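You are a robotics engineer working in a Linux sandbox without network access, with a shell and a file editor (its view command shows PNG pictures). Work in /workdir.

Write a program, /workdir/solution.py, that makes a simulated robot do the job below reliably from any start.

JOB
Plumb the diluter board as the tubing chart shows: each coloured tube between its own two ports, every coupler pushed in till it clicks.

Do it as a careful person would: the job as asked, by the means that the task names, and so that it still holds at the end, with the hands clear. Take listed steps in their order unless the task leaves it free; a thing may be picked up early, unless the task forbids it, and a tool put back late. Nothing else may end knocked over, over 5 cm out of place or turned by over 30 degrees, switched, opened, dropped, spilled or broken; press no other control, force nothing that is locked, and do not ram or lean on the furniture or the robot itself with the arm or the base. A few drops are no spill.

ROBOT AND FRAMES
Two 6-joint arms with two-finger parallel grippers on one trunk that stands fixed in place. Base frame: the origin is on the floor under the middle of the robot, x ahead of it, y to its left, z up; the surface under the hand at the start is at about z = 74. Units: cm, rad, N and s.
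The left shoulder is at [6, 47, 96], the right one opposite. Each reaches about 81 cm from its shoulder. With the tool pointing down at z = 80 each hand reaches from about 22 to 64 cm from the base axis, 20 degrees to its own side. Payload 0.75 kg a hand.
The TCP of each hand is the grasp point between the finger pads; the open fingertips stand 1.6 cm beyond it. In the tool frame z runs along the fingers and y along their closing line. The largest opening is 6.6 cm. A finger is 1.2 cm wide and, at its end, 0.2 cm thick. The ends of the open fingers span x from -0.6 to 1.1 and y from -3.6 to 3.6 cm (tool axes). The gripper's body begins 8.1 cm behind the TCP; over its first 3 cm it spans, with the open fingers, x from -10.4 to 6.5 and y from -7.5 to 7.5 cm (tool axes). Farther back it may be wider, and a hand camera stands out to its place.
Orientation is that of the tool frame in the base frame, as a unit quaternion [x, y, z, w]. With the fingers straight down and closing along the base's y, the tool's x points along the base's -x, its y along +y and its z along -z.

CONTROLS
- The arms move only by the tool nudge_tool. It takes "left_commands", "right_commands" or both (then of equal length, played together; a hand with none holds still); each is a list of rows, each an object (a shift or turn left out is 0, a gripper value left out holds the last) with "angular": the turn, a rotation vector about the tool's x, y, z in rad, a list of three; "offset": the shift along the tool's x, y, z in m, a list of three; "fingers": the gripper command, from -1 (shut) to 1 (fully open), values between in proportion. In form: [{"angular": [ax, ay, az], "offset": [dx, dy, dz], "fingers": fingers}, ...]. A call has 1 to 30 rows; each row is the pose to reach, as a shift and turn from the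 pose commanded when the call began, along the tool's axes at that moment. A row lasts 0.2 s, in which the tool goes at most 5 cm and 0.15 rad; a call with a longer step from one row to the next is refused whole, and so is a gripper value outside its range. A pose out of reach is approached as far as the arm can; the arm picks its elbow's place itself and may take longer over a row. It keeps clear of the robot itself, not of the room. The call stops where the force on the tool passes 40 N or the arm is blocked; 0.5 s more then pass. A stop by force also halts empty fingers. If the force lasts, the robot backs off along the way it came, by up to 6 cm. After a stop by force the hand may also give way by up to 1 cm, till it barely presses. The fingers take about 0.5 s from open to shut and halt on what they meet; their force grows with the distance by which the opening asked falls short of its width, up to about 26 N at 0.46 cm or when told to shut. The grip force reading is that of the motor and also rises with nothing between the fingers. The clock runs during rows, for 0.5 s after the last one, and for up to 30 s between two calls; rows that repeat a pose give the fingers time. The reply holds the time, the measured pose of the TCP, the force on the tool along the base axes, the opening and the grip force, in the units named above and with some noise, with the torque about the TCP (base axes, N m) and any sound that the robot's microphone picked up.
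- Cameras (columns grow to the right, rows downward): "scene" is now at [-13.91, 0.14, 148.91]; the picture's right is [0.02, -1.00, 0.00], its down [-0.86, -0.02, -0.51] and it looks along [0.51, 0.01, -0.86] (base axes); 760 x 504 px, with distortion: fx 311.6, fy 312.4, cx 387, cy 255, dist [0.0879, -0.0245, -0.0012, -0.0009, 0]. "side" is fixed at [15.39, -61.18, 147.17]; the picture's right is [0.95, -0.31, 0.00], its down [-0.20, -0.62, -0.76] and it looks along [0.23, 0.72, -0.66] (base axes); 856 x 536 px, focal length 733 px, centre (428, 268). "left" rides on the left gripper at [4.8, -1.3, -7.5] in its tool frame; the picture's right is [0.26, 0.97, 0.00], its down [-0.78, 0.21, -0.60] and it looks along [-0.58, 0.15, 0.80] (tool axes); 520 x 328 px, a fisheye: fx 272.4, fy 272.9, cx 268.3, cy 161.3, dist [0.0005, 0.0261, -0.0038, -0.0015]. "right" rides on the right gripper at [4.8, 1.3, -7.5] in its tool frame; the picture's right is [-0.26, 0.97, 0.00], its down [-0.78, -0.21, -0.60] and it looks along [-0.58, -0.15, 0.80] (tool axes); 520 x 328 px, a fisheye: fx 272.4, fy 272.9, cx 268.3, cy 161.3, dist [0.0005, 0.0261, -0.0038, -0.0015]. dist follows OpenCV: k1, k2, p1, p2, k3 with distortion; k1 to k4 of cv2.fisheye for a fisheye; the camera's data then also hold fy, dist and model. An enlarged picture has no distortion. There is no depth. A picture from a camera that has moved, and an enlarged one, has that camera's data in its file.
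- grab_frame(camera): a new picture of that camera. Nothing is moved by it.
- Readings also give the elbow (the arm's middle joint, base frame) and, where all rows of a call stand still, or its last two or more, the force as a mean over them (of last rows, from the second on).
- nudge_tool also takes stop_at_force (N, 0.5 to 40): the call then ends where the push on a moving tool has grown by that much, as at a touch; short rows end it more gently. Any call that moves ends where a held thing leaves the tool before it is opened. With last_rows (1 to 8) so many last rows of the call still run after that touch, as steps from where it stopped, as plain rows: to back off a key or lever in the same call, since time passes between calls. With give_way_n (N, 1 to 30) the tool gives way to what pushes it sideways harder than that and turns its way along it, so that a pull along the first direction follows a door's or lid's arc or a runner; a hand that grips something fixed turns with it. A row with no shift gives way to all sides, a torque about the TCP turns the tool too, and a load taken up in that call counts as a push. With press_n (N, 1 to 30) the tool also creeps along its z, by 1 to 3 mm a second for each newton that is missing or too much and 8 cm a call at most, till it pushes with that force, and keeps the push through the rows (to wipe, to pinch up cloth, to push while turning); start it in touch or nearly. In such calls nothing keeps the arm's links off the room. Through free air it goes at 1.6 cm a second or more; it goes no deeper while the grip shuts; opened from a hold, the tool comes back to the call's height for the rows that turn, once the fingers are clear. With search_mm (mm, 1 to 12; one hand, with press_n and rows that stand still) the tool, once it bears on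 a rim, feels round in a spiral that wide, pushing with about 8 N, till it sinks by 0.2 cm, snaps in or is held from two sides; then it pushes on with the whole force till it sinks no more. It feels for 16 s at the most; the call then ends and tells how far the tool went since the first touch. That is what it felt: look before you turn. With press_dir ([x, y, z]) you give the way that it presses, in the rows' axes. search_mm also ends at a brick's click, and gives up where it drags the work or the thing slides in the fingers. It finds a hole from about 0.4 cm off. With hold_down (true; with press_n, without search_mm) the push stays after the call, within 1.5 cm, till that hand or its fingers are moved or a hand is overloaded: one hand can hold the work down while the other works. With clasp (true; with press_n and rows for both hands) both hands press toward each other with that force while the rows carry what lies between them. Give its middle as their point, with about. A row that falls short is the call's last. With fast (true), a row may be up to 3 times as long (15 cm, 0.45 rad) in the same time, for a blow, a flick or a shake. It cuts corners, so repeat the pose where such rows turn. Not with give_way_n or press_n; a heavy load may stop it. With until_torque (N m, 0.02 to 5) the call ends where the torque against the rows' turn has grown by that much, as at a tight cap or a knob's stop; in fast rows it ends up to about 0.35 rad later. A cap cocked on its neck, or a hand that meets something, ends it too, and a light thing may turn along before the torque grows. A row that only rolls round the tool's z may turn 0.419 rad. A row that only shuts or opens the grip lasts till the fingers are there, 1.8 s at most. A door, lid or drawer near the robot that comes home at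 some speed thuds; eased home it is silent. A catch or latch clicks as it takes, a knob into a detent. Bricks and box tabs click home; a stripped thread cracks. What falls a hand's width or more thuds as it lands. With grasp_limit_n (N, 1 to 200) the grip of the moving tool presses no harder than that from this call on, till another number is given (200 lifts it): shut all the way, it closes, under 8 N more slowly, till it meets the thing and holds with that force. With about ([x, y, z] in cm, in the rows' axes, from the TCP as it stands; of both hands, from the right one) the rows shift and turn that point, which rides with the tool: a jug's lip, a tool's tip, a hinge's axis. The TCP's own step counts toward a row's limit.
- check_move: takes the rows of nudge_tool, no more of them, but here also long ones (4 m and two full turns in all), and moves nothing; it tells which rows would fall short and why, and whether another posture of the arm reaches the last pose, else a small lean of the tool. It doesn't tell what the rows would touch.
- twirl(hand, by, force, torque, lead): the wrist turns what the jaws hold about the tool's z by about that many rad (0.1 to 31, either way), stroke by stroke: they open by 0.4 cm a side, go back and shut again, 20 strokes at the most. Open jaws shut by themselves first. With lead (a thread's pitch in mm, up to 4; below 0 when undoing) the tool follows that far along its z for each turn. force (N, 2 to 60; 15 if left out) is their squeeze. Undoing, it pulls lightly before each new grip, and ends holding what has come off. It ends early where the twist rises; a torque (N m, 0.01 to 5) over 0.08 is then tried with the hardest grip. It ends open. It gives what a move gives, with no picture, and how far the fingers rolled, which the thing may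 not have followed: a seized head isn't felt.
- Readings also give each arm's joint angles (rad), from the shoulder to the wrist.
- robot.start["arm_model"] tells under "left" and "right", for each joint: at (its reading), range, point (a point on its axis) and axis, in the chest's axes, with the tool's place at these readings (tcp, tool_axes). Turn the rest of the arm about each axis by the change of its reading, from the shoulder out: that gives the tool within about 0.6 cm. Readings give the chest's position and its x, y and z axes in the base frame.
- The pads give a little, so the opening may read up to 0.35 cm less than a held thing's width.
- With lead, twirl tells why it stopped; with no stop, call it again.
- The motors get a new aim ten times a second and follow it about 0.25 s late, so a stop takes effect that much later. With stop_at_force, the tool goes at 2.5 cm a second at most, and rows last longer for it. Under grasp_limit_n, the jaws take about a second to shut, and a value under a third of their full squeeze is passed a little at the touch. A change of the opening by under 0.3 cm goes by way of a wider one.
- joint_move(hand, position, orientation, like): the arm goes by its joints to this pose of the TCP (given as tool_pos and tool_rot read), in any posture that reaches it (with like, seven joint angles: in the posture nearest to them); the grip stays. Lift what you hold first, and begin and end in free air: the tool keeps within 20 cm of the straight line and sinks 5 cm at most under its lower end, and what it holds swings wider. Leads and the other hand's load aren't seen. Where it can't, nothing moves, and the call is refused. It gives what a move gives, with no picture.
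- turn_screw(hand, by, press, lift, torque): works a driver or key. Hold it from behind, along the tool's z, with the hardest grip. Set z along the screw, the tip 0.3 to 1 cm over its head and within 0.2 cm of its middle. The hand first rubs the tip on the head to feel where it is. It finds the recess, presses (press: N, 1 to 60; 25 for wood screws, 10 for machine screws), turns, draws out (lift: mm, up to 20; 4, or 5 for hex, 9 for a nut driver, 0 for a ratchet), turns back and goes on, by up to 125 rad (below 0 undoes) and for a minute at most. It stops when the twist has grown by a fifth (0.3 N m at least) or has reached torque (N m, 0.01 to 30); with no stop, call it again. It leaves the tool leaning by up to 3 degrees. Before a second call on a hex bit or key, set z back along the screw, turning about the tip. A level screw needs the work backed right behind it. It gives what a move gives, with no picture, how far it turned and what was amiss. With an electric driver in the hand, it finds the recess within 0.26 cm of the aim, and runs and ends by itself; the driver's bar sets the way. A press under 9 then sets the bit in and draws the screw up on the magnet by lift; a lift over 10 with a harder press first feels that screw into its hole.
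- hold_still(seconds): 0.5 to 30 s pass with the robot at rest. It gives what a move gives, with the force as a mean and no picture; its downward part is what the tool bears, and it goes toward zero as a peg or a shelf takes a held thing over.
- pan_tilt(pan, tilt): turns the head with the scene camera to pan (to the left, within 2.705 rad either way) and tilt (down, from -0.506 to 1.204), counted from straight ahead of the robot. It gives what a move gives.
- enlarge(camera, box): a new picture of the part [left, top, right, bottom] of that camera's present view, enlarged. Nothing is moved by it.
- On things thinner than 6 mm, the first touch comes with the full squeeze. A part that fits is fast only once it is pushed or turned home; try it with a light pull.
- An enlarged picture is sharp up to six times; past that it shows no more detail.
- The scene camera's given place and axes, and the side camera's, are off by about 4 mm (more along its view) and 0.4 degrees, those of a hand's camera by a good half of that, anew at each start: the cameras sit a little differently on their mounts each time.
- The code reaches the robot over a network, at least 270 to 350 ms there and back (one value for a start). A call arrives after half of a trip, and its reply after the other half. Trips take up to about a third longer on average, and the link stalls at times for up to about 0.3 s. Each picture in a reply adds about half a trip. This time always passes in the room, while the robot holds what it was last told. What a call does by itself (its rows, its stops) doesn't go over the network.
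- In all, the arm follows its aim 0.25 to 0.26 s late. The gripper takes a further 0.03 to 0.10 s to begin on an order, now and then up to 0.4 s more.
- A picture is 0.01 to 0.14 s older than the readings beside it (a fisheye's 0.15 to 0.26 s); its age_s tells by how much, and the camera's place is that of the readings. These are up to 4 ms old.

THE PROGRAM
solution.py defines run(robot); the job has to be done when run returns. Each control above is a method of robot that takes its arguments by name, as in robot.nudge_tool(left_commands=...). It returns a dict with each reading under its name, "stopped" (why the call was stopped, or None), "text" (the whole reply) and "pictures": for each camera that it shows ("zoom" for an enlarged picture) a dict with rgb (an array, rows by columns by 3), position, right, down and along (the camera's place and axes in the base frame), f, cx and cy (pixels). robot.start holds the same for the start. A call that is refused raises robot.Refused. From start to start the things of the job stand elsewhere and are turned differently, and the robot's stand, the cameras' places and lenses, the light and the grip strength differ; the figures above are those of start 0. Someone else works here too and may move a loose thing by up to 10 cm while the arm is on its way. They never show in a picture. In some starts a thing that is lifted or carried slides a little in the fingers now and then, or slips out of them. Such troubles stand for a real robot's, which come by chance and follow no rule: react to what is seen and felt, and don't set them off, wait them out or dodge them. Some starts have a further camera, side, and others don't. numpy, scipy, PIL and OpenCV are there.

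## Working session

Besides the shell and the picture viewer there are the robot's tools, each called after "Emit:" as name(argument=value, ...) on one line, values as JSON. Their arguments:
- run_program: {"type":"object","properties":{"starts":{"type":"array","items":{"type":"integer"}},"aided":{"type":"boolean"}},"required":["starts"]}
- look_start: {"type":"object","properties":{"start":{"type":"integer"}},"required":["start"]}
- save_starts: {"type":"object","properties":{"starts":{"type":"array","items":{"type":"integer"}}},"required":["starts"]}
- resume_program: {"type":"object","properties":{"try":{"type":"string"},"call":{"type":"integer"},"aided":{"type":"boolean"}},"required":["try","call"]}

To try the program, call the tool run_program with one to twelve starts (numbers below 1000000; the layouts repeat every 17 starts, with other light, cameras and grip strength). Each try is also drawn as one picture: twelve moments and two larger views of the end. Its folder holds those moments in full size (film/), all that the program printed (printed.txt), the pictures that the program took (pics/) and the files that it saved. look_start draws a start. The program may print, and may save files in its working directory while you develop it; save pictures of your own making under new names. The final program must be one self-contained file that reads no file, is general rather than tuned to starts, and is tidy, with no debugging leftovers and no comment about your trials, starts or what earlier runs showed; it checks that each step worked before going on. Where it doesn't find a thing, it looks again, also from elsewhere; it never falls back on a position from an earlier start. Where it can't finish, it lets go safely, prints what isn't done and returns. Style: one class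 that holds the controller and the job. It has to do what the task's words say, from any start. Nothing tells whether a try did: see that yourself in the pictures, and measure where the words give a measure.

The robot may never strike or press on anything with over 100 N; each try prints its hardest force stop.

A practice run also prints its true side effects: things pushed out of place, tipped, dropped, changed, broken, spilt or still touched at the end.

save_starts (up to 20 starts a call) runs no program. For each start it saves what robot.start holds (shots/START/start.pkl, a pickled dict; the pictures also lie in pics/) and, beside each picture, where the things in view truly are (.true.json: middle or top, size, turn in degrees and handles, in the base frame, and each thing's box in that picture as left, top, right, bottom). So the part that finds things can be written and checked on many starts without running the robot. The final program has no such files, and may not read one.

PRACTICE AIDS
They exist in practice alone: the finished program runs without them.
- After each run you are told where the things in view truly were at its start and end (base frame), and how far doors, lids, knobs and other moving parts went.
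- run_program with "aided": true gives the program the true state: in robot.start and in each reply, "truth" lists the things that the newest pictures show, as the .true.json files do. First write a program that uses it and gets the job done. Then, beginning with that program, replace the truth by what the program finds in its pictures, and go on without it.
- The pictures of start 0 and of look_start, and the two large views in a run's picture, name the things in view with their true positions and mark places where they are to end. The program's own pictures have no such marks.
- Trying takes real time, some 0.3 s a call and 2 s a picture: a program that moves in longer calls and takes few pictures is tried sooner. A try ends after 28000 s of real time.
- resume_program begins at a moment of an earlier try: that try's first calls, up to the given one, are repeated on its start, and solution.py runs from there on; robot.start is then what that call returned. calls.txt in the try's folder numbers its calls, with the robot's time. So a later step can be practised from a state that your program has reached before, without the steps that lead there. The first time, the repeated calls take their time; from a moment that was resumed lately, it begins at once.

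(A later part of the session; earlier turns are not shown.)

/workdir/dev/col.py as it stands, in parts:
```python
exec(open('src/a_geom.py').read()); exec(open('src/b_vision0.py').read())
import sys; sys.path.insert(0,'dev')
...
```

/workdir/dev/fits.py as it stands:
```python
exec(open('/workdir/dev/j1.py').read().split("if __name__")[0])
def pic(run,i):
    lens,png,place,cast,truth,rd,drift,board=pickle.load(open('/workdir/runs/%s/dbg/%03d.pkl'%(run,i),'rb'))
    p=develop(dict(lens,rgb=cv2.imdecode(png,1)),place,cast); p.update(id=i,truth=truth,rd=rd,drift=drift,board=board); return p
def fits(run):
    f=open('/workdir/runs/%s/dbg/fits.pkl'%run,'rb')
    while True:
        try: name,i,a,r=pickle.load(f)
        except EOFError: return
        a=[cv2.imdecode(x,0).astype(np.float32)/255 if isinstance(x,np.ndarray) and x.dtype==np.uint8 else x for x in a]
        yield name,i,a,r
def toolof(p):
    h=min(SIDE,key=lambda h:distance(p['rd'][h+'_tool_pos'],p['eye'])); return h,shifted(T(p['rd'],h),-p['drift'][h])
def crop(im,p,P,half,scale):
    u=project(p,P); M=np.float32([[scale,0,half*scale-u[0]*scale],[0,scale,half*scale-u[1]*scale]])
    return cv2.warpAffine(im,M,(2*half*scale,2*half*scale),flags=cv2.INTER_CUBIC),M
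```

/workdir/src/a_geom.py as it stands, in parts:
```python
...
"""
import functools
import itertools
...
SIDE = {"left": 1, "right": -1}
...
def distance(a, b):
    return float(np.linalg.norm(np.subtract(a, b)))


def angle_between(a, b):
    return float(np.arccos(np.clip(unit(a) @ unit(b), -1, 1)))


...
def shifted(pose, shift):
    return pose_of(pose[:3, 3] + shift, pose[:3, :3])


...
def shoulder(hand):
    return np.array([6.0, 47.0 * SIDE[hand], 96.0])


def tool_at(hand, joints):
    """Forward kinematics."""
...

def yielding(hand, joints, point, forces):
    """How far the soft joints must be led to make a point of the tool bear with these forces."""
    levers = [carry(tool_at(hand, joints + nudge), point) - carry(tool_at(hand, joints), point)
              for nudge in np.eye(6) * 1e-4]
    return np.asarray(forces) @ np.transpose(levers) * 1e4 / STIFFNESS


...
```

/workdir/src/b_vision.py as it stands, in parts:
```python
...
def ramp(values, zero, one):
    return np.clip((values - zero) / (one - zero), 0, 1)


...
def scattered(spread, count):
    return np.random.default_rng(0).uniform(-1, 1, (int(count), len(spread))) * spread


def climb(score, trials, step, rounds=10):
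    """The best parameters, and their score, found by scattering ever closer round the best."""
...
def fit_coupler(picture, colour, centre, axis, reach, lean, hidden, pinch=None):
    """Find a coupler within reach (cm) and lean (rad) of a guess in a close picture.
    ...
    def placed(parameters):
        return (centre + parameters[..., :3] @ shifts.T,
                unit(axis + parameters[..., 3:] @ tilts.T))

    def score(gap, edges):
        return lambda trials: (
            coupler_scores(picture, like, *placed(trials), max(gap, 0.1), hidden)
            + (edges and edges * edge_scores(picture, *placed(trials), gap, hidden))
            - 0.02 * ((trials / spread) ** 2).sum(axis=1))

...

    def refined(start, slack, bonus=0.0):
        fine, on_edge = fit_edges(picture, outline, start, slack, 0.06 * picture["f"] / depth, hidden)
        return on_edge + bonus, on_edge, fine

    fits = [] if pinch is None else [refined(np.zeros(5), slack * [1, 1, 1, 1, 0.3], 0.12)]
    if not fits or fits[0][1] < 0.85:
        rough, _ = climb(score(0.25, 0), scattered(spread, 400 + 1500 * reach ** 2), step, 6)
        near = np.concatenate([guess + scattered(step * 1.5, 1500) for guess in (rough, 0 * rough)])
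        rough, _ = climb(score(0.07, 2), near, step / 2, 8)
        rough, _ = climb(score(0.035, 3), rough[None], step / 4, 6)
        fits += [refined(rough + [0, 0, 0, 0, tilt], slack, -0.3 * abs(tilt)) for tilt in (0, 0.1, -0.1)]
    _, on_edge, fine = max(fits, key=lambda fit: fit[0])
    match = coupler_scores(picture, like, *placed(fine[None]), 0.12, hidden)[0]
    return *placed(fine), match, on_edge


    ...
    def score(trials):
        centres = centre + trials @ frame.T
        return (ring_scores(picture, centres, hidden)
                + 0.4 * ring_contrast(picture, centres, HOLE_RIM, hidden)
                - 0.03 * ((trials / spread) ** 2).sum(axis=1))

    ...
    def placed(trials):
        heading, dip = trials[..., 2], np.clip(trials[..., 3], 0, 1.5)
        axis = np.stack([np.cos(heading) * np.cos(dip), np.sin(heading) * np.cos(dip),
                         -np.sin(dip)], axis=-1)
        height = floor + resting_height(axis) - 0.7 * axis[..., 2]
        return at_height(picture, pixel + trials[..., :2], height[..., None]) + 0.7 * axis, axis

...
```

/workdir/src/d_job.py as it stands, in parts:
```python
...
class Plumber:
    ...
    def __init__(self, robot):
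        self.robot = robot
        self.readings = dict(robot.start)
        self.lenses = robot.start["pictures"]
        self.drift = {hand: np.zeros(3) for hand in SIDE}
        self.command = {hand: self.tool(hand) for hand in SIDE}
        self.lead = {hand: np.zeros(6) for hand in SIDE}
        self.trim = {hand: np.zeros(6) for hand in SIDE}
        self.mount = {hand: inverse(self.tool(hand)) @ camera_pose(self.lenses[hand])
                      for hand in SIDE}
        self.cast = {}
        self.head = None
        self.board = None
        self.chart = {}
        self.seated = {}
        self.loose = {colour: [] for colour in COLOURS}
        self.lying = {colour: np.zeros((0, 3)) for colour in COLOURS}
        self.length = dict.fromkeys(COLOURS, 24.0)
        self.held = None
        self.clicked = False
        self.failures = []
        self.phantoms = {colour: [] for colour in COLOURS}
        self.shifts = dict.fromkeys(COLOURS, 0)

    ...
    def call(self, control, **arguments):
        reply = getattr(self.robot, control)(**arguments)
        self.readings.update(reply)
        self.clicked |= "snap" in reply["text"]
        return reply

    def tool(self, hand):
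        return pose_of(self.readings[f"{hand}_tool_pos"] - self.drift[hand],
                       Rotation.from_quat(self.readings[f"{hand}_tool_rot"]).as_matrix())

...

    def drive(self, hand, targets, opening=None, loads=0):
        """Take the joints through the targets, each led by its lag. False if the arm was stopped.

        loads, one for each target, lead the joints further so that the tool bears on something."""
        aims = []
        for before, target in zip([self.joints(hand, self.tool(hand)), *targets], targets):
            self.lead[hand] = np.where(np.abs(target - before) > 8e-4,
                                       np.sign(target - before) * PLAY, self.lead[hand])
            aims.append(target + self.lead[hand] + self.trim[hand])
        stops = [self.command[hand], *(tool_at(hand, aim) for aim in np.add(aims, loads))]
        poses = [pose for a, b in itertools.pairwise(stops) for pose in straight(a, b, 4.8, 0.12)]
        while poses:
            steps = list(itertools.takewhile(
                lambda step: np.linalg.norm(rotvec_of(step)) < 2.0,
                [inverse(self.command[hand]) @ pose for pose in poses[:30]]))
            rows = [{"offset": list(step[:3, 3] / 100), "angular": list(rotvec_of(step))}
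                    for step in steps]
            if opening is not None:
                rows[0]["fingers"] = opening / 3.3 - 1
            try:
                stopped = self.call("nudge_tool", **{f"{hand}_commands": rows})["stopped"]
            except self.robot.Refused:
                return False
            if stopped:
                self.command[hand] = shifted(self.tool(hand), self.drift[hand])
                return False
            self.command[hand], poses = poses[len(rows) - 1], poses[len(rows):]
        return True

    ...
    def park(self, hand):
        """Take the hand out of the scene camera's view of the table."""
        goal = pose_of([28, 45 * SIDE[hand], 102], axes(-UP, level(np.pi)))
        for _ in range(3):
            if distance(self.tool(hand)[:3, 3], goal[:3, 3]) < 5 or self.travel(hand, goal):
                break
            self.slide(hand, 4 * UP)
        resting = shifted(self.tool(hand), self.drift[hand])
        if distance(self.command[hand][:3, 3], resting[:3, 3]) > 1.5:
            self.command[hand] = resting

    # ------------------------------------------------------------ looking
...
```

View /workdir/view/a.png

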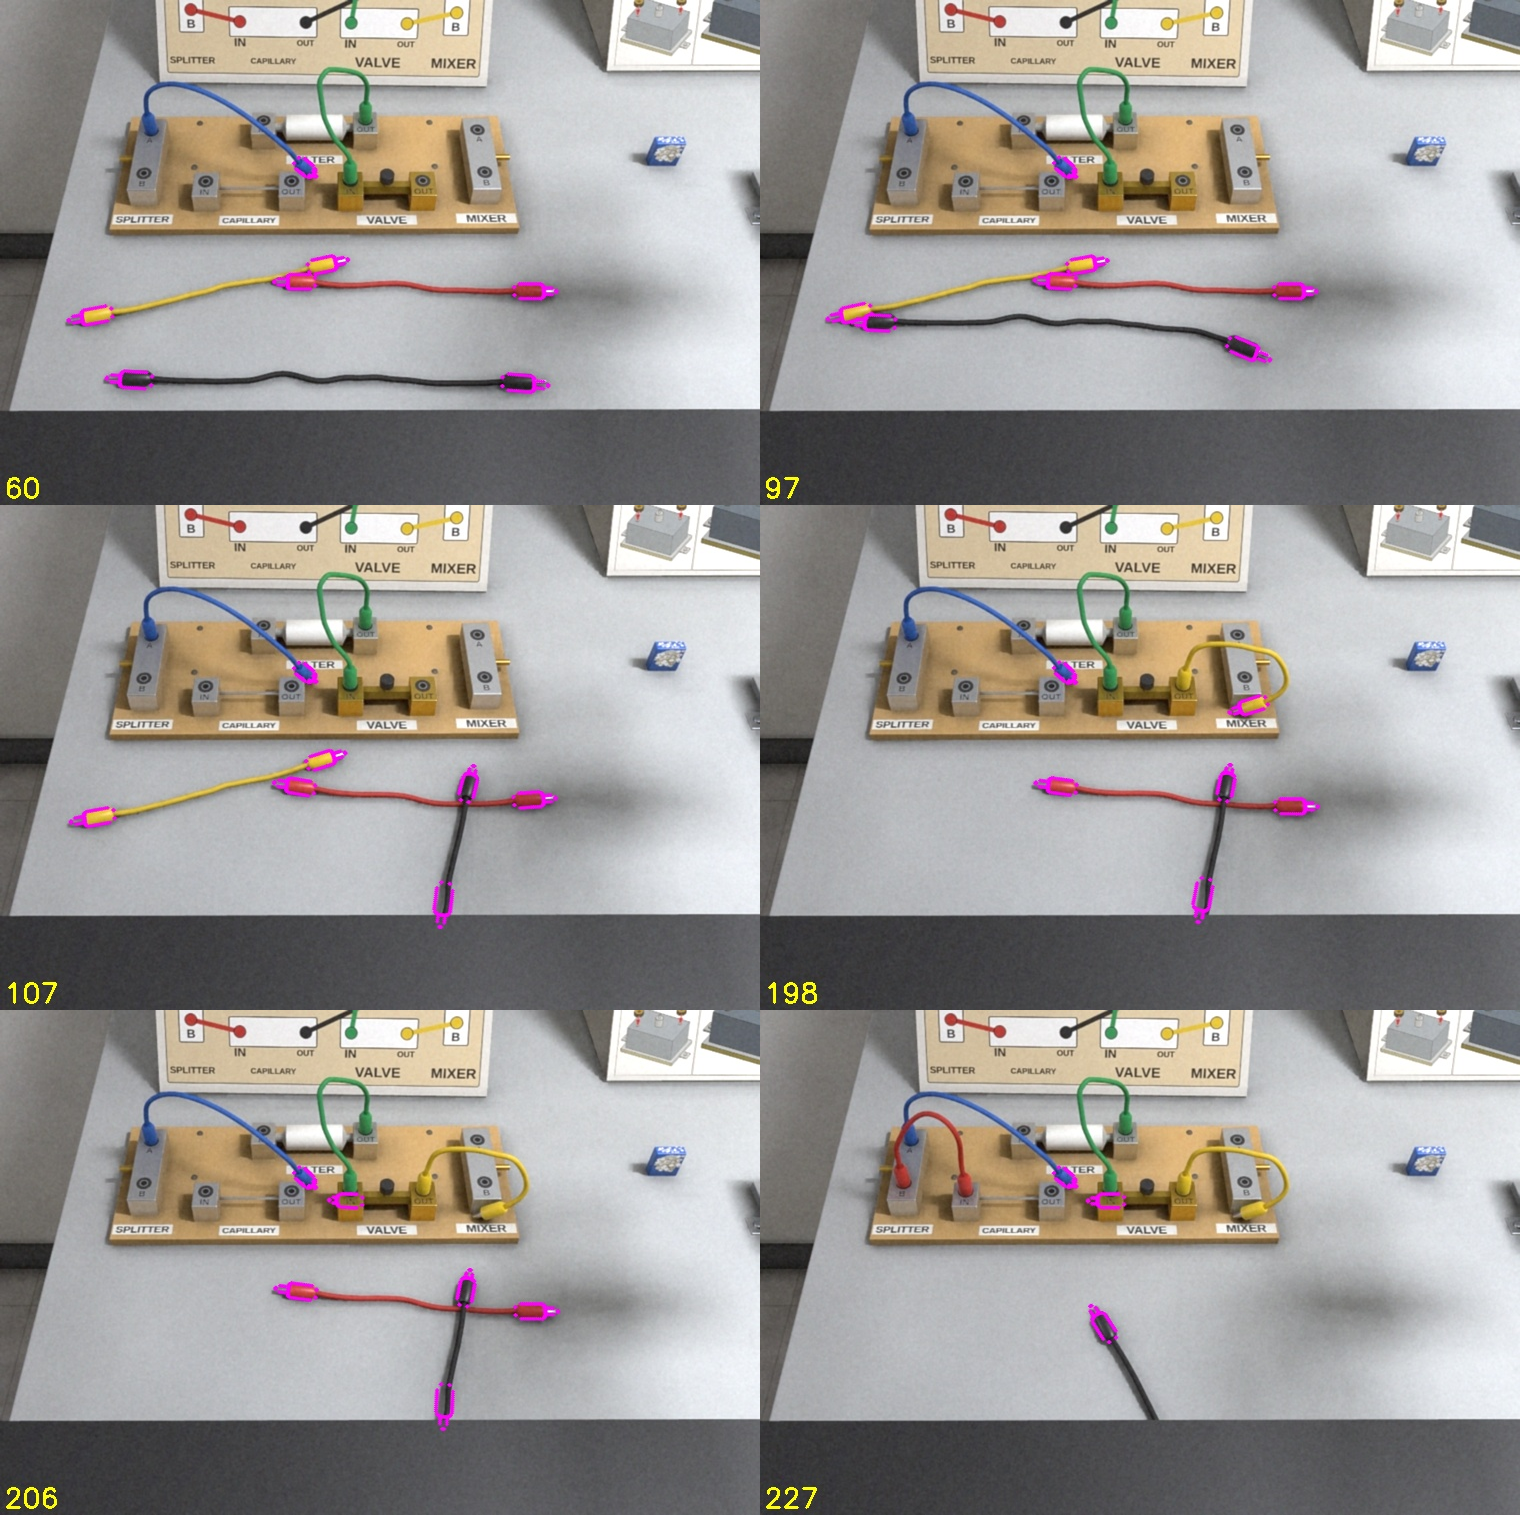

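```bash
cd /workdir; cp -r src src_v3; python - <<'E'
import re
def sub(f,a,b,n=1):
    s=open(f).read(); assert s.count(a)>=1,(f,a); s=s.replace(a,b) if n==0 else s.replace(a,b,n); open(f,'w').write(s)
G,V,C,J=['src/%s.py'%n for n in('a_geom','b_vision','c_plan','d_job')]
sub(G,'''def yielding(''','''def sag(hand, joints):
    """How far each joint gives under the arm's weight."""
    reach = distance(tool_at(hand, joints)[:2, 3], shoulder(hand)[:2])
    return np.array([0, 0.00047 * (reach - 9), 0.0063, 0, 0, 0])


def yielding(''')
sub(J,'''        self.command = {hand: self.tool(hand) for hand in SIDE}
''','''        self.command = dict.fromkeys(SIDE)
''')
sub(J,'''    def drive(self, hand, targets, opening=None, loads=0):
        """Take the joints through the targets, each led by its lag. False if the arm was stopped.

        loads, one for each target, lead the joints further so that the tool bears on something."""
        aims = []
''','''    def take_over(self, hand):
        """Command the arm to where it is, so that the relative moves that follow add up truly."""
        joints = self.joints(hand, self.tool(hand))
        pose = self.command[hand] = tool_at(hand, joints - sag(hand, joints))
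        with contextlib.suppress(self.robot.Refused):
            self.call("joint_move", hand=hand, position=list(pose[:3, 3]),
                      orientation=list(Rotation.from_matrix(pose[:3, :3]).as_quat()),
                      like=list(self.readings[f"{hand}_joint angles"]))

    def drive(self, hand, targets, opening=None, loads=0):
        """Take the joints through the targets, each led by its lag. False if the arm was stopped.

        loads, one for each target, lead the joints further so that the tool bears on something."""
        if self.command[hand] is None:
            self.take_over(hand)
        aims = []
''')
sub(J,'''aims.append(target + self.lead[hand] + self.trim[hand])''','''aims.append(target + self.lead[hand] + self.trim[hand] - sag(hand, target))''')
sub(J,'''                self.command[hand] = shifted(self.tool(hand), self.drift[hand])
                return False
''','''                self.command[hand] = None
                return False
''')
sub(J,'''        resting = shifted(self.tool(hand), self.drift[hand])
        if distance(self.command[hand][:3, 3], resting[:3, 3]) > 1.5:
            self.command[hand] = resting
''','''        self.command[hand] = None
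''')
sub(G,'import functools','import contextlib\nimport functools')
sub(V,'''        near = np.concatenate([guess + scattered(step * 1.5, 1500) for guess in (rough, 0 * rough)])
        rough, _ = climb(score(0.07, 2), near, step / 2, 8)
        rough, _ = climb(score(0.035, 3), rough[None], step / 4, 6)
        fits += [refined(rough + [0, 0, 0, 0, tilt], slack, -0.3 * abs(tilt)) for tilt in (0, 0.1, -0.1)]
''','''        seeds = [[rough, 0 * rough]]
        if lean > 0.5:
            seeds += [[climb(score(0.25, 0), [*rough[:4], tilt] + scattered(step * [4, 4, 4, 3, 0], 900),
                             step * [1, 1, 1, 1, 0], 3)[0]] for tilt in (-1.4, -0.55, 0, 0.55, 1.4)]
        for guesses in seeds:
            near = np.concatenate([guess + scattered(step * 1.5, 1500) for guess in guesses])
            rough, _ = climb(score(0.07, 2), near, step / 2, 8)
            rough, _ = climb(score(0.035, 3), rough[None], step / 4, 6)
            upward = ramp(placed(rough)[1][2], 0.15, 0.6) * (pinch is None)
            fits += [refined(rough + [0, 0, 0, 0, tilt], slack, -0.3 * (abs(tilt) + upward))
                     for tilt in (0, 0.1, -0.1)]
''')
E
cat > dev/g5.py <<'E'
exec(open('/workdir/dev/fits.py').read())
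for run in sys.argv[1:]:
    F=[f for f in fits(run) if f[0]=='coupler']
    for k,(_,i,a,r) in enumerate(F):
        if a[3]<2.5 or len(a)>6: continue
        p=pic(run,i); t0=time.time(); n=fit_coupler(p,*a)
        last=r
        for _,j,b,q in F[k+1:]:
            if len(b)>6 or j>i+7 or b[0]!=a[0]: break
            if b[3]<2.5: last=q; break
        d=lambda x:'%.2f %.2f dip %3.0f ang %3.0f d %.1f'%(x[2],x[3],np.degrees(-np.arcsin(x[1][2])),np.degrees(angle_between(x[1],last[1])),distance(x[0],last[0]))
        print(run,i,'%-6s'%a[0],'old',d(r),'| new',d(n),'| next dip %3.0f %.2f'%(np.degrees(-np.arcsin(last[1][2])),last[3]),'%.1fs'%(time.time()-t0),'<<' if angle_between(n[1],last[1])>0.25 else '',flush=True)
E
(python dev/g5.py 016_start8 016_start3 016_start0 > /tmp/a.txt &  python dev/g5.py 016_start5 016_start12 016_start7 > /tmp/b.txt; wait); cat /tmp/a.txt /tmp/b.txt
```

```text
016_start8 8 green  old 0.99 0.84 dip  -4 ang   2 d 0.2 | new 0.99 0.84 dip  -4 ang   2 d 0.2 | next dip  -3 0.75 1.1s 
016_start8 15 green  old 0.82 0.59 dip  54 ang  45 d 1.8 | new 0.88 0.89 dip  21 ang  10 d 1.3 | next dip  11 0.82 1.1s 
016_start8 16 green  old 0.73 0.73 dip  36 ang  25 d 1.4 | new 0.80 0.88 dip  14 ang   6 d 1.5 | next dip  11 0.82 1.1s 
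016_start8 17 green  old 0.92 0.77 dip  22 ang  11 d 0.8 | new 0.80 0.82 dip  24 ang  13 d 0.6 | next dip  11 0.82 1.1s 
016_start8 21 green  old 0.86 0.62 dip  43 ang  36 d 0.8 | new 0.86 0.88 dip  22 ang  15 d 0.8 | next dip   8 0.88 1.1s <<
016_start8 22 green  old 0.90 0.79 dip  24 ang  16 d 0.4 | new 0.90 0.88 dip  14 ang   6 d 0.2 | next dip   8 0.88 1.1s 
016_start8 23 green  old 0.85 0.93 dip  16 ang   8 d 0.3 | new 0.85 0.93 dip  16 ang   8 d 0.3 | next dip   8 0.88 1.1s 
016_start8 27 green  old 0.90 0.79 dip  28 ang  15 d 0.6 | new 0.90 0.93 dip  10 ang   3 d 0.6 | next dip  12 0.91 1.1s 
016_start8 28 green  old 0.83 0.89 dip  15 ang   3 d 0.3 | new 0.83 0.91 dip  15 ang   3 d 0.3 | next dip  12 0.91 1.1s 
016_start8 33 green  old 0.90 0.93 dip  13 ang   7 d 0.5 | new 0.90 0.96 dip  12 ang   6 d 0.4 | next dip   6 0.91 1.1s 
016_start8 34 green  old 0.92 0.93 dip  10 ang   4 d 0.2 | new 0.92 0.95 dip  10 ang   4 d 0.2 | next dip   6 0.91 1.1s 
016_start8 41 green  old 0.79 0.54 dip  55 ang   6 d 1.1 | new 0.86 0.80 dip  15 ang  40 d 1.1 | next dip  51 0.55 1.1s <<
016_start8 42 green  old 0.64 0.55 dip  53 ang   6 d 0.3 | new 0.66 0.73 dip   2 ang  53 d 0.4 | next dip  51 0.55 1.1s <<
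016_start8 47 blue   old 0.99 0.80 dip  20 ang  23 d 0.1 | new 0.99 0.82 dip   0 ang   2 d 0.1 | next dip  -2 0.80 1.1s 
016_start8 48 blue   old 1.00 0.80 dip   0 ang   3 d 0.1 | new 1.00 0.80 dip   0 ang   3 d 0.1 | next dip  -2 0.80 1.1s 
016_start8 49 blue   old 0.98 0.82 dip  19 ang  22 d 0.2 | new 0.98 0.82 dip  19 ang  22 d 0.2 | next dip  -2 0.80 1.1s <<
016_start8 51 blue   old 0.98 0.82 dip  19 ang  21 d 0.1 | new 0.98 0.82 dip  19 ang  21 d 0.1 | next dip  -2 0.80 1.1s <<
016_start8 52 blue   old 1.00 0.84 dip   0 ang   3 d 0.1 | new 1.00 0.84 dip   0 ang   3 d 0.1 | next dip  -2 0.80 1.1s 
016_start8 53 blue   old 0.99 0.80 dip  -0 ang   2 d 0.1 | new 0.99 0.80 dip  -0 ang   2 d 0.1 | next dip  -2 0.80 1.1s 
016_start8 58 blue   old 1.00 0.95 dip   4 ang   9 d 0.1 | new 1.00 0.95 dip   4 ang   9 d 0.1 | next dip  -4 0.88 1.1s 
016_start8 67 blue   old 0.99 0.88 dip  44 ang   3 d 0.2 | new 0.99 0.88 dip  44 ang   3 d 0.2 | next dip  41 0.86 1.1s 
016_start8 70 blue   old 1.00 0.88 dip  44 ang   4 d 0.2 | new 1.00 0.88 dip  44 ang   4 d 0.2 | next dip  40 0.89 1.1s 
016_start8 73 blue   old 1.00 0.86 dip  43 ang   0 d 0.2 | new 1.00 0.88 dip  48 ang   6 d 0.2 | next dip  43 0.82 1.1s 
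016_start8 81 black  old 0.92 0.89 dip   2 ang   5 d 0.1 | new 0.92 0.89 dip   2 ang   5 d 0.1 | next dip  -3 0.91 1.1s 
016_start8 89 black  old 0.84 0.95 dip  30 ang   3 d 1.0 | new 0.84 0.95 dip  30 ang   3 d 1.0 | next dip  28 0.86 1.1s 
016_start8 90 black  old 0.72 0.89 dip  27 ang   1 d 0.2 | new 0.72 0.89 dip  27 ang   1 d 0.2 | next dip  28 0.86 1.1s 
016_start8 98 yellow old 1.00 0.75 dip  16 ang  10 d 1.3 | new 1.00 0.75 dip  16 ang  10 d 1.3 | next dip   6 0.75 1.1s 
016_start8 99 yellow old 0.75 0.75 dip   6 ang   0 d 0.3 | new 0.75 0.75 dip   6 ang   0 d 0.3 | next dip   6 0.75 1.1s 
016_start8 109 yellow old 1.00 0.95 dip   4 ang   0 d 0.2 | new 1.00 0.95 dip   4 ang   0 d 0.2 | next dip   4 0.96 1.1s 
016_start8 117 yellow old 1.00 1.00 dip  45 ang   0 d 0.4 | new 1.00 1.00 dip  45 ang   0 d 0.4 | next dip  45 0.93 1.1s 
016_start8 126 red    old 0.99 0.84 dip   4 ang   1 d 0.3 | new 0.99 0.84 dip   4 ang   1 d 0.3 | next dip   4 0.88 1.1s 
016_start8 130 red    old 1.00 0.84 dip  -4 ang   3 d 0.1 | new 1.00 0.89 dip   5 ang   5 d 0.1 | next dip  -1 0.80 1.1s 
016_start8 138 red    old 1.00 0.93 dip  65 ang   0 d 0.2 | new 1.00 0.93 dip  65 ang   0 d 0.2 | next dip  65 0.95 1.1s 
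016_start8 147 green  old 0.95 0.93 dip  17 ang   3 d 0.3 | new 0.95 0.93 dip  17 ang   3 d 0.3 | next dip  14 0.84 1.1s 
016_start8 148 green  old 0.91 0.89 dip  14 ang   0 d 0.2 | new 0.91 0.91 dip  14 ang   0 d 0.2 | next dip  14 0.84 1.2s 
016_start3 8 blue   old 0.99 0.82 dip   0 ang   1 d 0.0 | new 0.99 0.82 dip   0 ang   1 d 0.0 | next dip  -1 0.75 1.1s 
016_start3 13 blue   old 1.00 0.89 dip  -5 ang   3 d 0.1 | new 1.00 0.89 dip  -5 ang   3 d 0.1 | next dip  -2 0.82 1.1s 
016_start3 22 blue   old 1.00 0.91 dip  34 ang   4 d 0.3 | new 1.00 0.91 dip  34 ang   4 d 0.3 | next dip  37 0.93 1.1s 
016_start3 23 blue   old 1.00 0.88 dip  37 ang   0 d 0.1 | new 1.00 0.88 dip  37 ang   0 d 0.1 | next dip  37 0.93 1.1s 
016_start3 32 green  old 0.99 0.86 dip  -6 ang   2 d 0.1 | new 0.99 0.86 dip  -6 ang   2 d 0.1 | next dip  -4 0.88 1.1s 
016_start3 40 green  old 0.99 0.93 dip  55 ang   1 d 0.1 | new 0.99 0.93 dip  55 ang   1 d 0.1 | next dip  55 0.86 1.1s 
016_start3 48 black  old 0.92 0.93 dip  -2 ang   0 d 0.1 | new 0.92 0.93 dip  -2 ang   0 d 0.1 | next dip  -1 0.88 1.2s 
016_start3 56 black  old 0.82 0.86 dip  34 ang   0 d 0.1 | new 0.82 0.86 dip  34 ang   0 d 0.1 | next dip  34 0.84 1.2s 
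016_start3 60 black  old 0.80 0.84 dip  31 ang   1 d 0.1 | new 0.80 0.86 dip  31 ang   2 d 0.1 | next dip  29 0.79 1.1s 
016_start3 71 yellow old 1.00 0.89 dip  -5 ang   0 d 0.1 | new 1.00 0.89 dip  -5 ang   0 d 0.1 | next dip  -5 0.86 1.1s 
016_start3 75 yellow old 1.00 0.93 dip   4 ang   5 d 0.1 | new 1.00 0.93 dip   4 ang   5 d 0.1 | next dip  -1 0.86 1.2s 
016_start3 86 yellow old 1.00 0.93 dip  47 ang   0 d 0.1 | new 1.00 0.93 dip  47 ang   0 d 0.1 | next dip  47 0.91 1.2s 
016_start3 94 red    old 1.00 0.80 dip   4 ang   1 d 0.3 | new 1.00 0.80 dip   4 ang   1 d 0.3 | next dip   2 0.77 1.2s 
016_start3 98 red    old 1.00 0.95 dip   3 ang   8 d 0.2 | new 1.00 0.95 dip   3 ang   8 d 0.2 | next dip  -6 0.91 1.2s 
016_start3 106 red    old 1.00 0.93 dip  47 ang   0 d 0.0 | new 1.00 0.93 dip  47 ang   0 d 0.0 | next dip  47 0.91 1.1s 
016_start0 8 green  old 1.00 0.88 dip  -5 ang   2 d 0.1 | new 1.00 0.88 dip  -5 ang   2 d 0.1 | next dip  -4 0.86 1.1s 
016_start0 15 green  old 0.99 0.88 dip  47 ang   0 d 0.2 | new 0.99 0.88 dip  47 ang   0 d 0.2 | next dip  47 0.91 1.1s 
016_start0 27 blue   old 1.00 0.96 dip   4 ang   0 d 0.1 | new 1.00 0.96 dip   4 ang   0 d 0.1 | next dip   3 0.89 1.1s 
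016_start0 35 blue   old 0.98 0.86 dip  40 ang   3 d 0.2 | new 0.98 0.89 dip  44 ang   2 d 0.2 | next dip  42 0.86 1.1s 
016_start0 43 black  old 0.81 0.88 dip  -5 ang   8 d 0.2 | new 0.81 0.91 dip   2 ang   1 d 0.2 | next dip   3 0.86 1.1s 
016_start0 53 black  old 0.82 0.88 dip  26 ang   1 d 0.2 | new 0.82 0.88 dip  26 ang   1 d 0.2 | next dip  27 0.89 1.1s 
016_start0 66 yellow old 1.00 0.96 dip  -1 ang   0 d 0.1 | new 1.00 0.96 dip  -1 ang   0 d 0.1 | next dip  -1 0.95 1.1s 
016_start0 74 yellow old 1.00 0.82 dip  45 ang   0 d 0.2 | new 1.00 0.82 dip  45 ang   0 d 0.2 | next dip  44 0.82 1.1s 
016_start0 86 red    old 1.00 0.79 dip  -2 ang   2 d 0.1 | new 1.00 0.79 dip  -2 ang   2 d 0.1 | next dip  -0 0.73 1.1s 
016_start0 91 red    old 1.00 0.93 dip  -2 ang   1 d 0.1 | new 1.00 0.95 dip  -2 ang   1 d 0.1 | next dip  -1 0.89 1.1s 
016_start0 100 red    old 1.00 0.86 dip  47 ang   0 d 0.1 | new 1.00 0.89 dip  51 ang   4 d 0.1 | next dip  47 0.89 1.1s 
016_start5 8 green  old 1.00 0.91 dip  -6 ang   1 d 0.1 | new 1.00 0.91 dip  -6 ang   1 d 0.1 | next dip  -4 0.89 1.1s 
016_start5 16 green  old 0.97 0.95 dip  45 ang   1 d 0.2 | new 0.97 0.95 dip  45 ang   1 d 0.2 | next dip  47 0.80 1.1s 
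016_start5 26 blue   old 1.00 0.80 dip  -2 ang   0 d 0.1 | new 1.00 0.84 dip  -3 ang   2 d 0.1 | next dip  -1 0.71 1.1s 
016_start5 30 blue   old 1.00 0.93 dip  -2 ang   0 d 0.1 | new 1.00 0.96 dip   2 ang   4 d 0.1 | next dip  -2 0.95 1.1s 
016_start5 38 blue   old 1.00 0.91 dip  48 ang   2 d 0.2 | new 1.00 0.93 dip  50 ang   4 d 0.2 | next dip  46 0.89 1.1s 
016_start5 46 black  old 0.91 0.96 dip  -3 ang   1 d 0.1 | new 0.91 0.96 dip  -3 ang   1 d 0.1 | next dip  -3 0.93 1.1s 
016_start5 54 black  old 0.83 0.86 dip  32 ang   4 d 0.3 | new 0.82 0.88 dip  36 ang   7 d 0.2 | next dip  29 0.84 1.1s 
016_start5 55 black  old 0.76 0.88 dip  35 ang   6 d 0.2 | new 0.77 0.91 dip  31 ang   2 d 0.2 | next dip  29 0.84 1.1s 
016_start5 63 yellow old 1.00 0.82 dip  -3 ang   0 d 0.1 | new 1.00 0.82 dip  -3 ang   0 d 0.1 | next dip  -3 0.80 1.1s 
016_start5 67 yellow old 1.00 0.96 dip  -2 ang   0 d 0.1 | new 1.00 0.96 dip  -2 ang   0 d 0.1 | next dip  -2 0.96 1.1s 
016_start5 75 yellow old 1.00 0.98 dip  48 ang   0 d 0.1 | new 1.00 0.98 dip  48 ang   0 d 0.1 | next dip  48 0.93 1.1s 
016_start5 83 red    old 0.99 0.80 dip  -3 ang   1 d 0.3 | new 0.99 0.80 dip  -3 ang   1 d 0.3 | next dip  -4 0.82 1.1s 
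016_start5 87 red    old 1.00 0.93 dip  -3 ang   1 d 0.1 | new 1.00 0.95 dip   2 ang   4 d 0.2 | next dip  -2 0.89 1.1s 
016_start5 95 red    old 1.00 0.95 dip  46 ang   1 d 0.2 | new 1.00 0.95 dip  46 ang   1 d 0.2 | next dip  47 0.93 1.1s 
016_start12 8 blue   old 0.96 0.93 dip  -3 ang   1 d 0.2 | new 0.95 0.95 dip   2 ang   4 d 0.2 | next dip  -2 0.88 1.1s 
016_start12 17 blue   old 1.00 0.91 dip  40 ang   2 d 0.2 | new 1.00 0.91 dip  40 ang   2 d 0.2 | next dip  39 0.93 1.1s 
016_start12 18 blue   old 1.00 0.98 dip  39 ang   0 d 0.1 | new 1.00 0.98 dip  39 ang   0 d 0.1 | next dip  39 0.93 1.1s 
016_start12 27 green  old 0.93 0.93 dip   1 ang   7 d 0.2 | new 0.93 0.93 dip   1 ang   7 d 0.2 | next dip  -6 0.84 1.1s 
016_start12 37 green  old 0.91 0.88 dip  49 ang   6 d 0.2 | new 0.91 0.88 dip  49 ang   6 d 0.2 | next dip  44 0.91 1.1s 
016_start12 47 black  old 0.90 0.88 dip   2 ang   6 d 0.3 | new 0.90 0.88 dip  -4 ang   0 d 0.3 | next dip  -4 0.95 1.1s 
016_start12 57 black  old 0.71 0.71 dip  27 ang   2 d 0.7 | new 0.69 0.84 dip  37 ang   9 d 0.8 | next dip  28 0.86 1.1s 
016_start12 58 black  old 0.60 0.89 dip  28 ang   0 d 0.3 | new 0.60 0.89 dip  28 ang   0 d 0.3 | next dip  28 0.86 1.2s 
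016_start12 66 yellow old 0.76 0.77 dip -11 ang   2 d 0.3 | new 0.83 0.79 dip  -3 ang   8 d 0.3 | next dip -11 0.79 1.1s 
016_start12 70 yellow old 0.88 0.98 dip   0 ang   0 d 0.2 | new 0.88 0.98 dip   0 ang   0 d 0.2 | next dip   1 0.91 1.1s 
016_start12 78 yellow old 0.86 0.96 dip  62 ang   1 d 0.3 | new 0.86 0.96 dip  62 ang   1 d 0.3 | next dip  61 0.95 1.1s 
016_start12 86 red    old 0.90 0.79 dip  -4 ang   1 d 0.3 | new 0.90 0.79 dip  -4 ang   1 d 0.3 | next dip  -4 0.80 1.1s 
016_start12 91 red    old 1.00 0.73 dip   5 ang   3 d 0.5 | new 1.00 0.75 dip   5 ang   3 d 0.5 | next dip   2 0.84 1.1s 
016_start12 95 red    old 1.00 0.95 dip   1 ang   4 d 0.2 | new 1.00 0.95 dip   1 ang   4 d 0.2 | next dip  -3 0.88 1.1s 
016_start12 103 red    old 1.00 0.93 dip  48 ang   3 d 0.1 | new 1.00 0.93 dip  48 ang   3 d 0.1 | next dip  46 0.89 1.1s 
016_start7 9 green  old 1.00 0.71 dip  -9 ang   3 d 0.3 | new 1.00 0.79 dip  -1 ang   5 d 0.3 | next dip  -6 0.84 1.1s 
016_start7 25 green  old 0.99 0.89 dip  48 ang   1 d 1.0 | new 0.99 0.89 dip  48 ang   1 d 1.0 | next dip  48 0.88 1.1s 
016_start7 26 green  old 0.99 0.95 dip  46 ang   3 d 1.3 | new 0.99 0.95 dip  46 ang   3 d 1.3 | next dip  48 0.88 1.1s 
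016_start7 27 green  old 0.97 0.86 dip  46 ang   3 d 0.5 | new 0.97 0.88 dip  45 ang   3 d 0.5 | next dip  48 0.88 1.1s 
016_start7 38 blue   old 1.00 0.95 dip   1 ang   1 d 0.3 | new 1.00 0.95 dip   1 ang   1 d 0.3 | next dip   1 0.93 1.1s 
016_start7 52 blue   old 1.00 0.84 dip  26 ang   1 d 0.1 | new 1.00 0.86 dip  31 ang   7 d 0.1 | next dip  25 0.98 1.1s 
016_start7 53 blue   old 1.00 0.86 dip  29 ang   4 d 0.1 | new 1.00 0.86 dip  29 ang   4 d 0.1 | next dip  25 0.98 1.1s 
016_start7 69 black  old 0.90 0.77 dip  -0 ang   7 d 0.2 | new 0.90 0.77 dip  -0 ang   7 d 0.2 | next dip   6 0.70 1.1s 
016_start7 75 black  old 0.90 0.77 dip  -1 ang   7 d 0.2 | new 0.90 0.77 dip  -1 ang   7 d 0.2 | next dip   6 0.68 1.1s 
016_start7 81 black  old 0.73 0.73 dip -15 ang   4 d 0.9 | new 0.75 0.80 dip  -3 ang   8 d 0.8 | next dip -11 0.62 1.1s 
016_start7 82 black  old 0.63 0.64 dip -13 ang   2 d 0.4 | new 0.63 0.70 dip   0 ang  11 d 1.1 | next dip -11 0.62 1.1s 
016_start7 88 black  old 0.92 0.73 dip   6 ang   1 d 0.7 | new 0.92 0.79 dip   0 ang   7 d 0.8 | next dip   7 0.80 1.1s 
016_start7 98 black  old 0.86 0.96 dip  -5 ang   7 d 0.5 | new 0.86 0.96 dip  -5 ang   7 d 0.5 | next dip   2 0.95 1.2s 
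016_start7 108 black  old 0.37 0.45 dip -21 ang   0 d 0.0 | new 0.39 0.45 dip   9 ang  30 d 0.6 | next dip -21 0.45 1.1s <<
016_start7 109 black  old 0.43 0.27 dip  28 ang   0 d 0.0 | new 0.50 0.32 dip  63 ang  36 d 0.9 | next dip  28 0.27 1.2s <<
016_start7 111 yellow old 1.00 0.96 dip  -3 ang   0 d 0.1 | new 1.00 0.96 dip  -3 ang   0 d 0.1 | next dip  -2 0.91 1.1s 
016_start7 118 yellow old 1.00 0.88 dip  40 ang   6 d 0.6 | new 1.00 0.91 dip  47 ang   2 d 0.6 | next dip  45 0.84 1.1s 
016_start7 128 yellow old 1.00 0.88 dip  47 ang  21 d 0.2 | new 1.00 0.88 dip  47 ang  22 d 0.2 | next dip  61 0.91 1.1s <<
016_start7 129 yellow old 1.00 0.89 dip  67 ang  11 d 1.3 | new 1.00 0.89 dip  67 ang  11 d 1.3 | next dip  61 0.91 1.1s 
016_start7 130 yellow old 1.00 0.86 dip  67 ang  10 d 0.5 | new 1.00 0.86 dip  67 ang  10 d 0.5 | next dip  61 0.91 1.1s 
016_start7 135 yellow old 1.00 0.96 dip  63 ang   5 d 0.3 | new 1.00 0.96 dip  63 ang   5 d 0.3 | next dip  64 0.91 1.1s 
016_start7 151 yellow old 1.00 0.96 dip  66 ang   0 d 0.4 | new 1.00 0.98 dip  66 ang   0 d 0.4 | next dip  66 0.95 1.1s 
016_start7 152 yellow old 0.99 0.98 dip  65 ang   0 d 0.5 | new 0.99 0.98 dip  65 ang   0 d 0.5 | next dip  66 0.95 1.1s 
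016_start7 207 red    old 0.96 0.91 dip  -3 ang   2 d 0.3 | new 0.96 0.91 dip  -3 ang   2 d 0.3 | next dip  -5 0.73 1.1s 
016_start7 211 red    old 1.00 0.91 dip   0 ang   8 d 0.1 | new 1.00 0.91 dip   0 ang   8 d 0.1 | next dip  -7 0.96 1.1s 
016_start7 219 red    old 0.99 0.88 dip  49 ang   0 d 0.2 | new 0.99 0.88 dip  49 ang   0 d 0.2 | next dip  50 0.82 1.1s 
016_start7 268 black  old 0.31 0.20 dip -23 ang   0 d 0.0 | new 0.29 0.18 dip  10 ang  33 d 0.8 | next dip -23 0.20 1.1s <<
016_start7 269 black  old 0.31 0.32 dip  12 ang   0 d 0.0 | new 0.24 0.39 dip  26 ang  14 d 2.2 | next dip  12 0.32 1.1s 
016_start7 278 black  old 0.26 0.27 dip -22 ang   0 d 0.0 | new 0.26 0.30 dip  -2 ang  20 d 0.4 | next dip -22 0.27 1.1s <<
016_start7 279 black  old 0.24 0.32 dip -20 ang   0 d 0.0 | new 0.23 0.38 dip   9 ang  35 d 1.2 | next dip -20 0.32 1.1s <<
016_start7 288 black  old 0.29 0.20 dip -17 ang   0 d 0.0 | new 0.29 0.20 dip   6 ang  23 d 1.0 | next dip -17 0.20 1.1s <<
016_start7 289 black  old 0.32 0.21 dip -35 ang   0 d 0.0 | new 0.35 0.21 dip  52 ang  88 d 1.0 | next dip -35 0.21 1.1s <<
016_start7 298 black  old 0.19 0.14 dip -13 ang   0 d 0.0 | new 0.25 0.20 dip  24 ang  37 d 1.8 | next dip -13 0.14 1.1s <<
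016_start7 299 black  old 0.25 0.20 dip -29 ang   0 d 0.0 | new 0.30 0.29 dip -19 ang  10 d 2.6 | next dip -29 0.20 1.1s 
016_start7 308 black  old 0.29 0.18 dip  -4 ang   0 d 0.0 | new 0.28 0.20 dip  15 ang  19 d 0.9 | next dip  -4 0.18 1.1s <<
016_start7 309 black  old 0.31 0.23 dip  13 ang   0 d 0.0 | new 0.31 0.23 dip  13 ang   0 d 0.0 | next dip  13 0.23 1.1s 
016_start7 318 black  old 0.30 0.30 dip -23 ang   0 d 0.0 | new 0.27 0.30 dip   7 ang  30 d 0.5 | next dip -23 0.30 1.1s <<
016_start7 319 black  old 0.29 0.30 dip  14 ang   0 d 0.0 | new 0.24 0.38 dip   9 ang   5 d 1.7 | next dip  14 0.30 1.1s 
016_start7 345 black  old 0.32 0.18 dip -18 ang   0 d 0.0 | new 0.30 0.18 dip   3 ang  21 d 0.2 | next dip -18 0.18 1.1s <<
016_start7 346 black  old 0.28 0.41 dip   5 ang   0 d 0.0 | new 0.28 0.41 dip   5 ang   0 d 0.0 | next dip   5 0.41 1.2s 
016_start7 355 black  old 0.21 0.23 dip  -8 ang   0 d 0.0 | new 0.21 0.23 dip  -8 ang   0 d 0.0 | next dip  -8 0.23 1.1s 
016_start7 356 black  old 0.25 0.30 dip   4 ang   0 d 0.0 | new 0.25 0.30 dip   4 ang   0 d 0.0 | next dip   4 0.30 1.2s 
016_start7 365 black  old 0.30 0.21 dip -19 ang   0 d 0.0 | new 0.29 0.20 dip   7 ang  26 d 0.1 | next dip -19 0.21 1.1s <<
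016_start7 366 black  old 0.30 0.30 dip  19 ang   0 d 0.0 | new 0.30 0.30 dip  19 ang   0 d 0.0 | next dip  19 0.30 1.1s 
016_start7 375 black  old 0.21 0.18 dip -17 ang   0 d 0.0 | new 0.22 0.21 dip   9 ang  27 d 1.1 | next dip -17 0.18 1.1s <<
016_start7 376 black  old 0.21 0.34 dip -20 ang   0 d 0.0 | new 0.23 0.41 dip  16 ang  42 d 0.4 | next dip -20 0.34 1.1s <<
```

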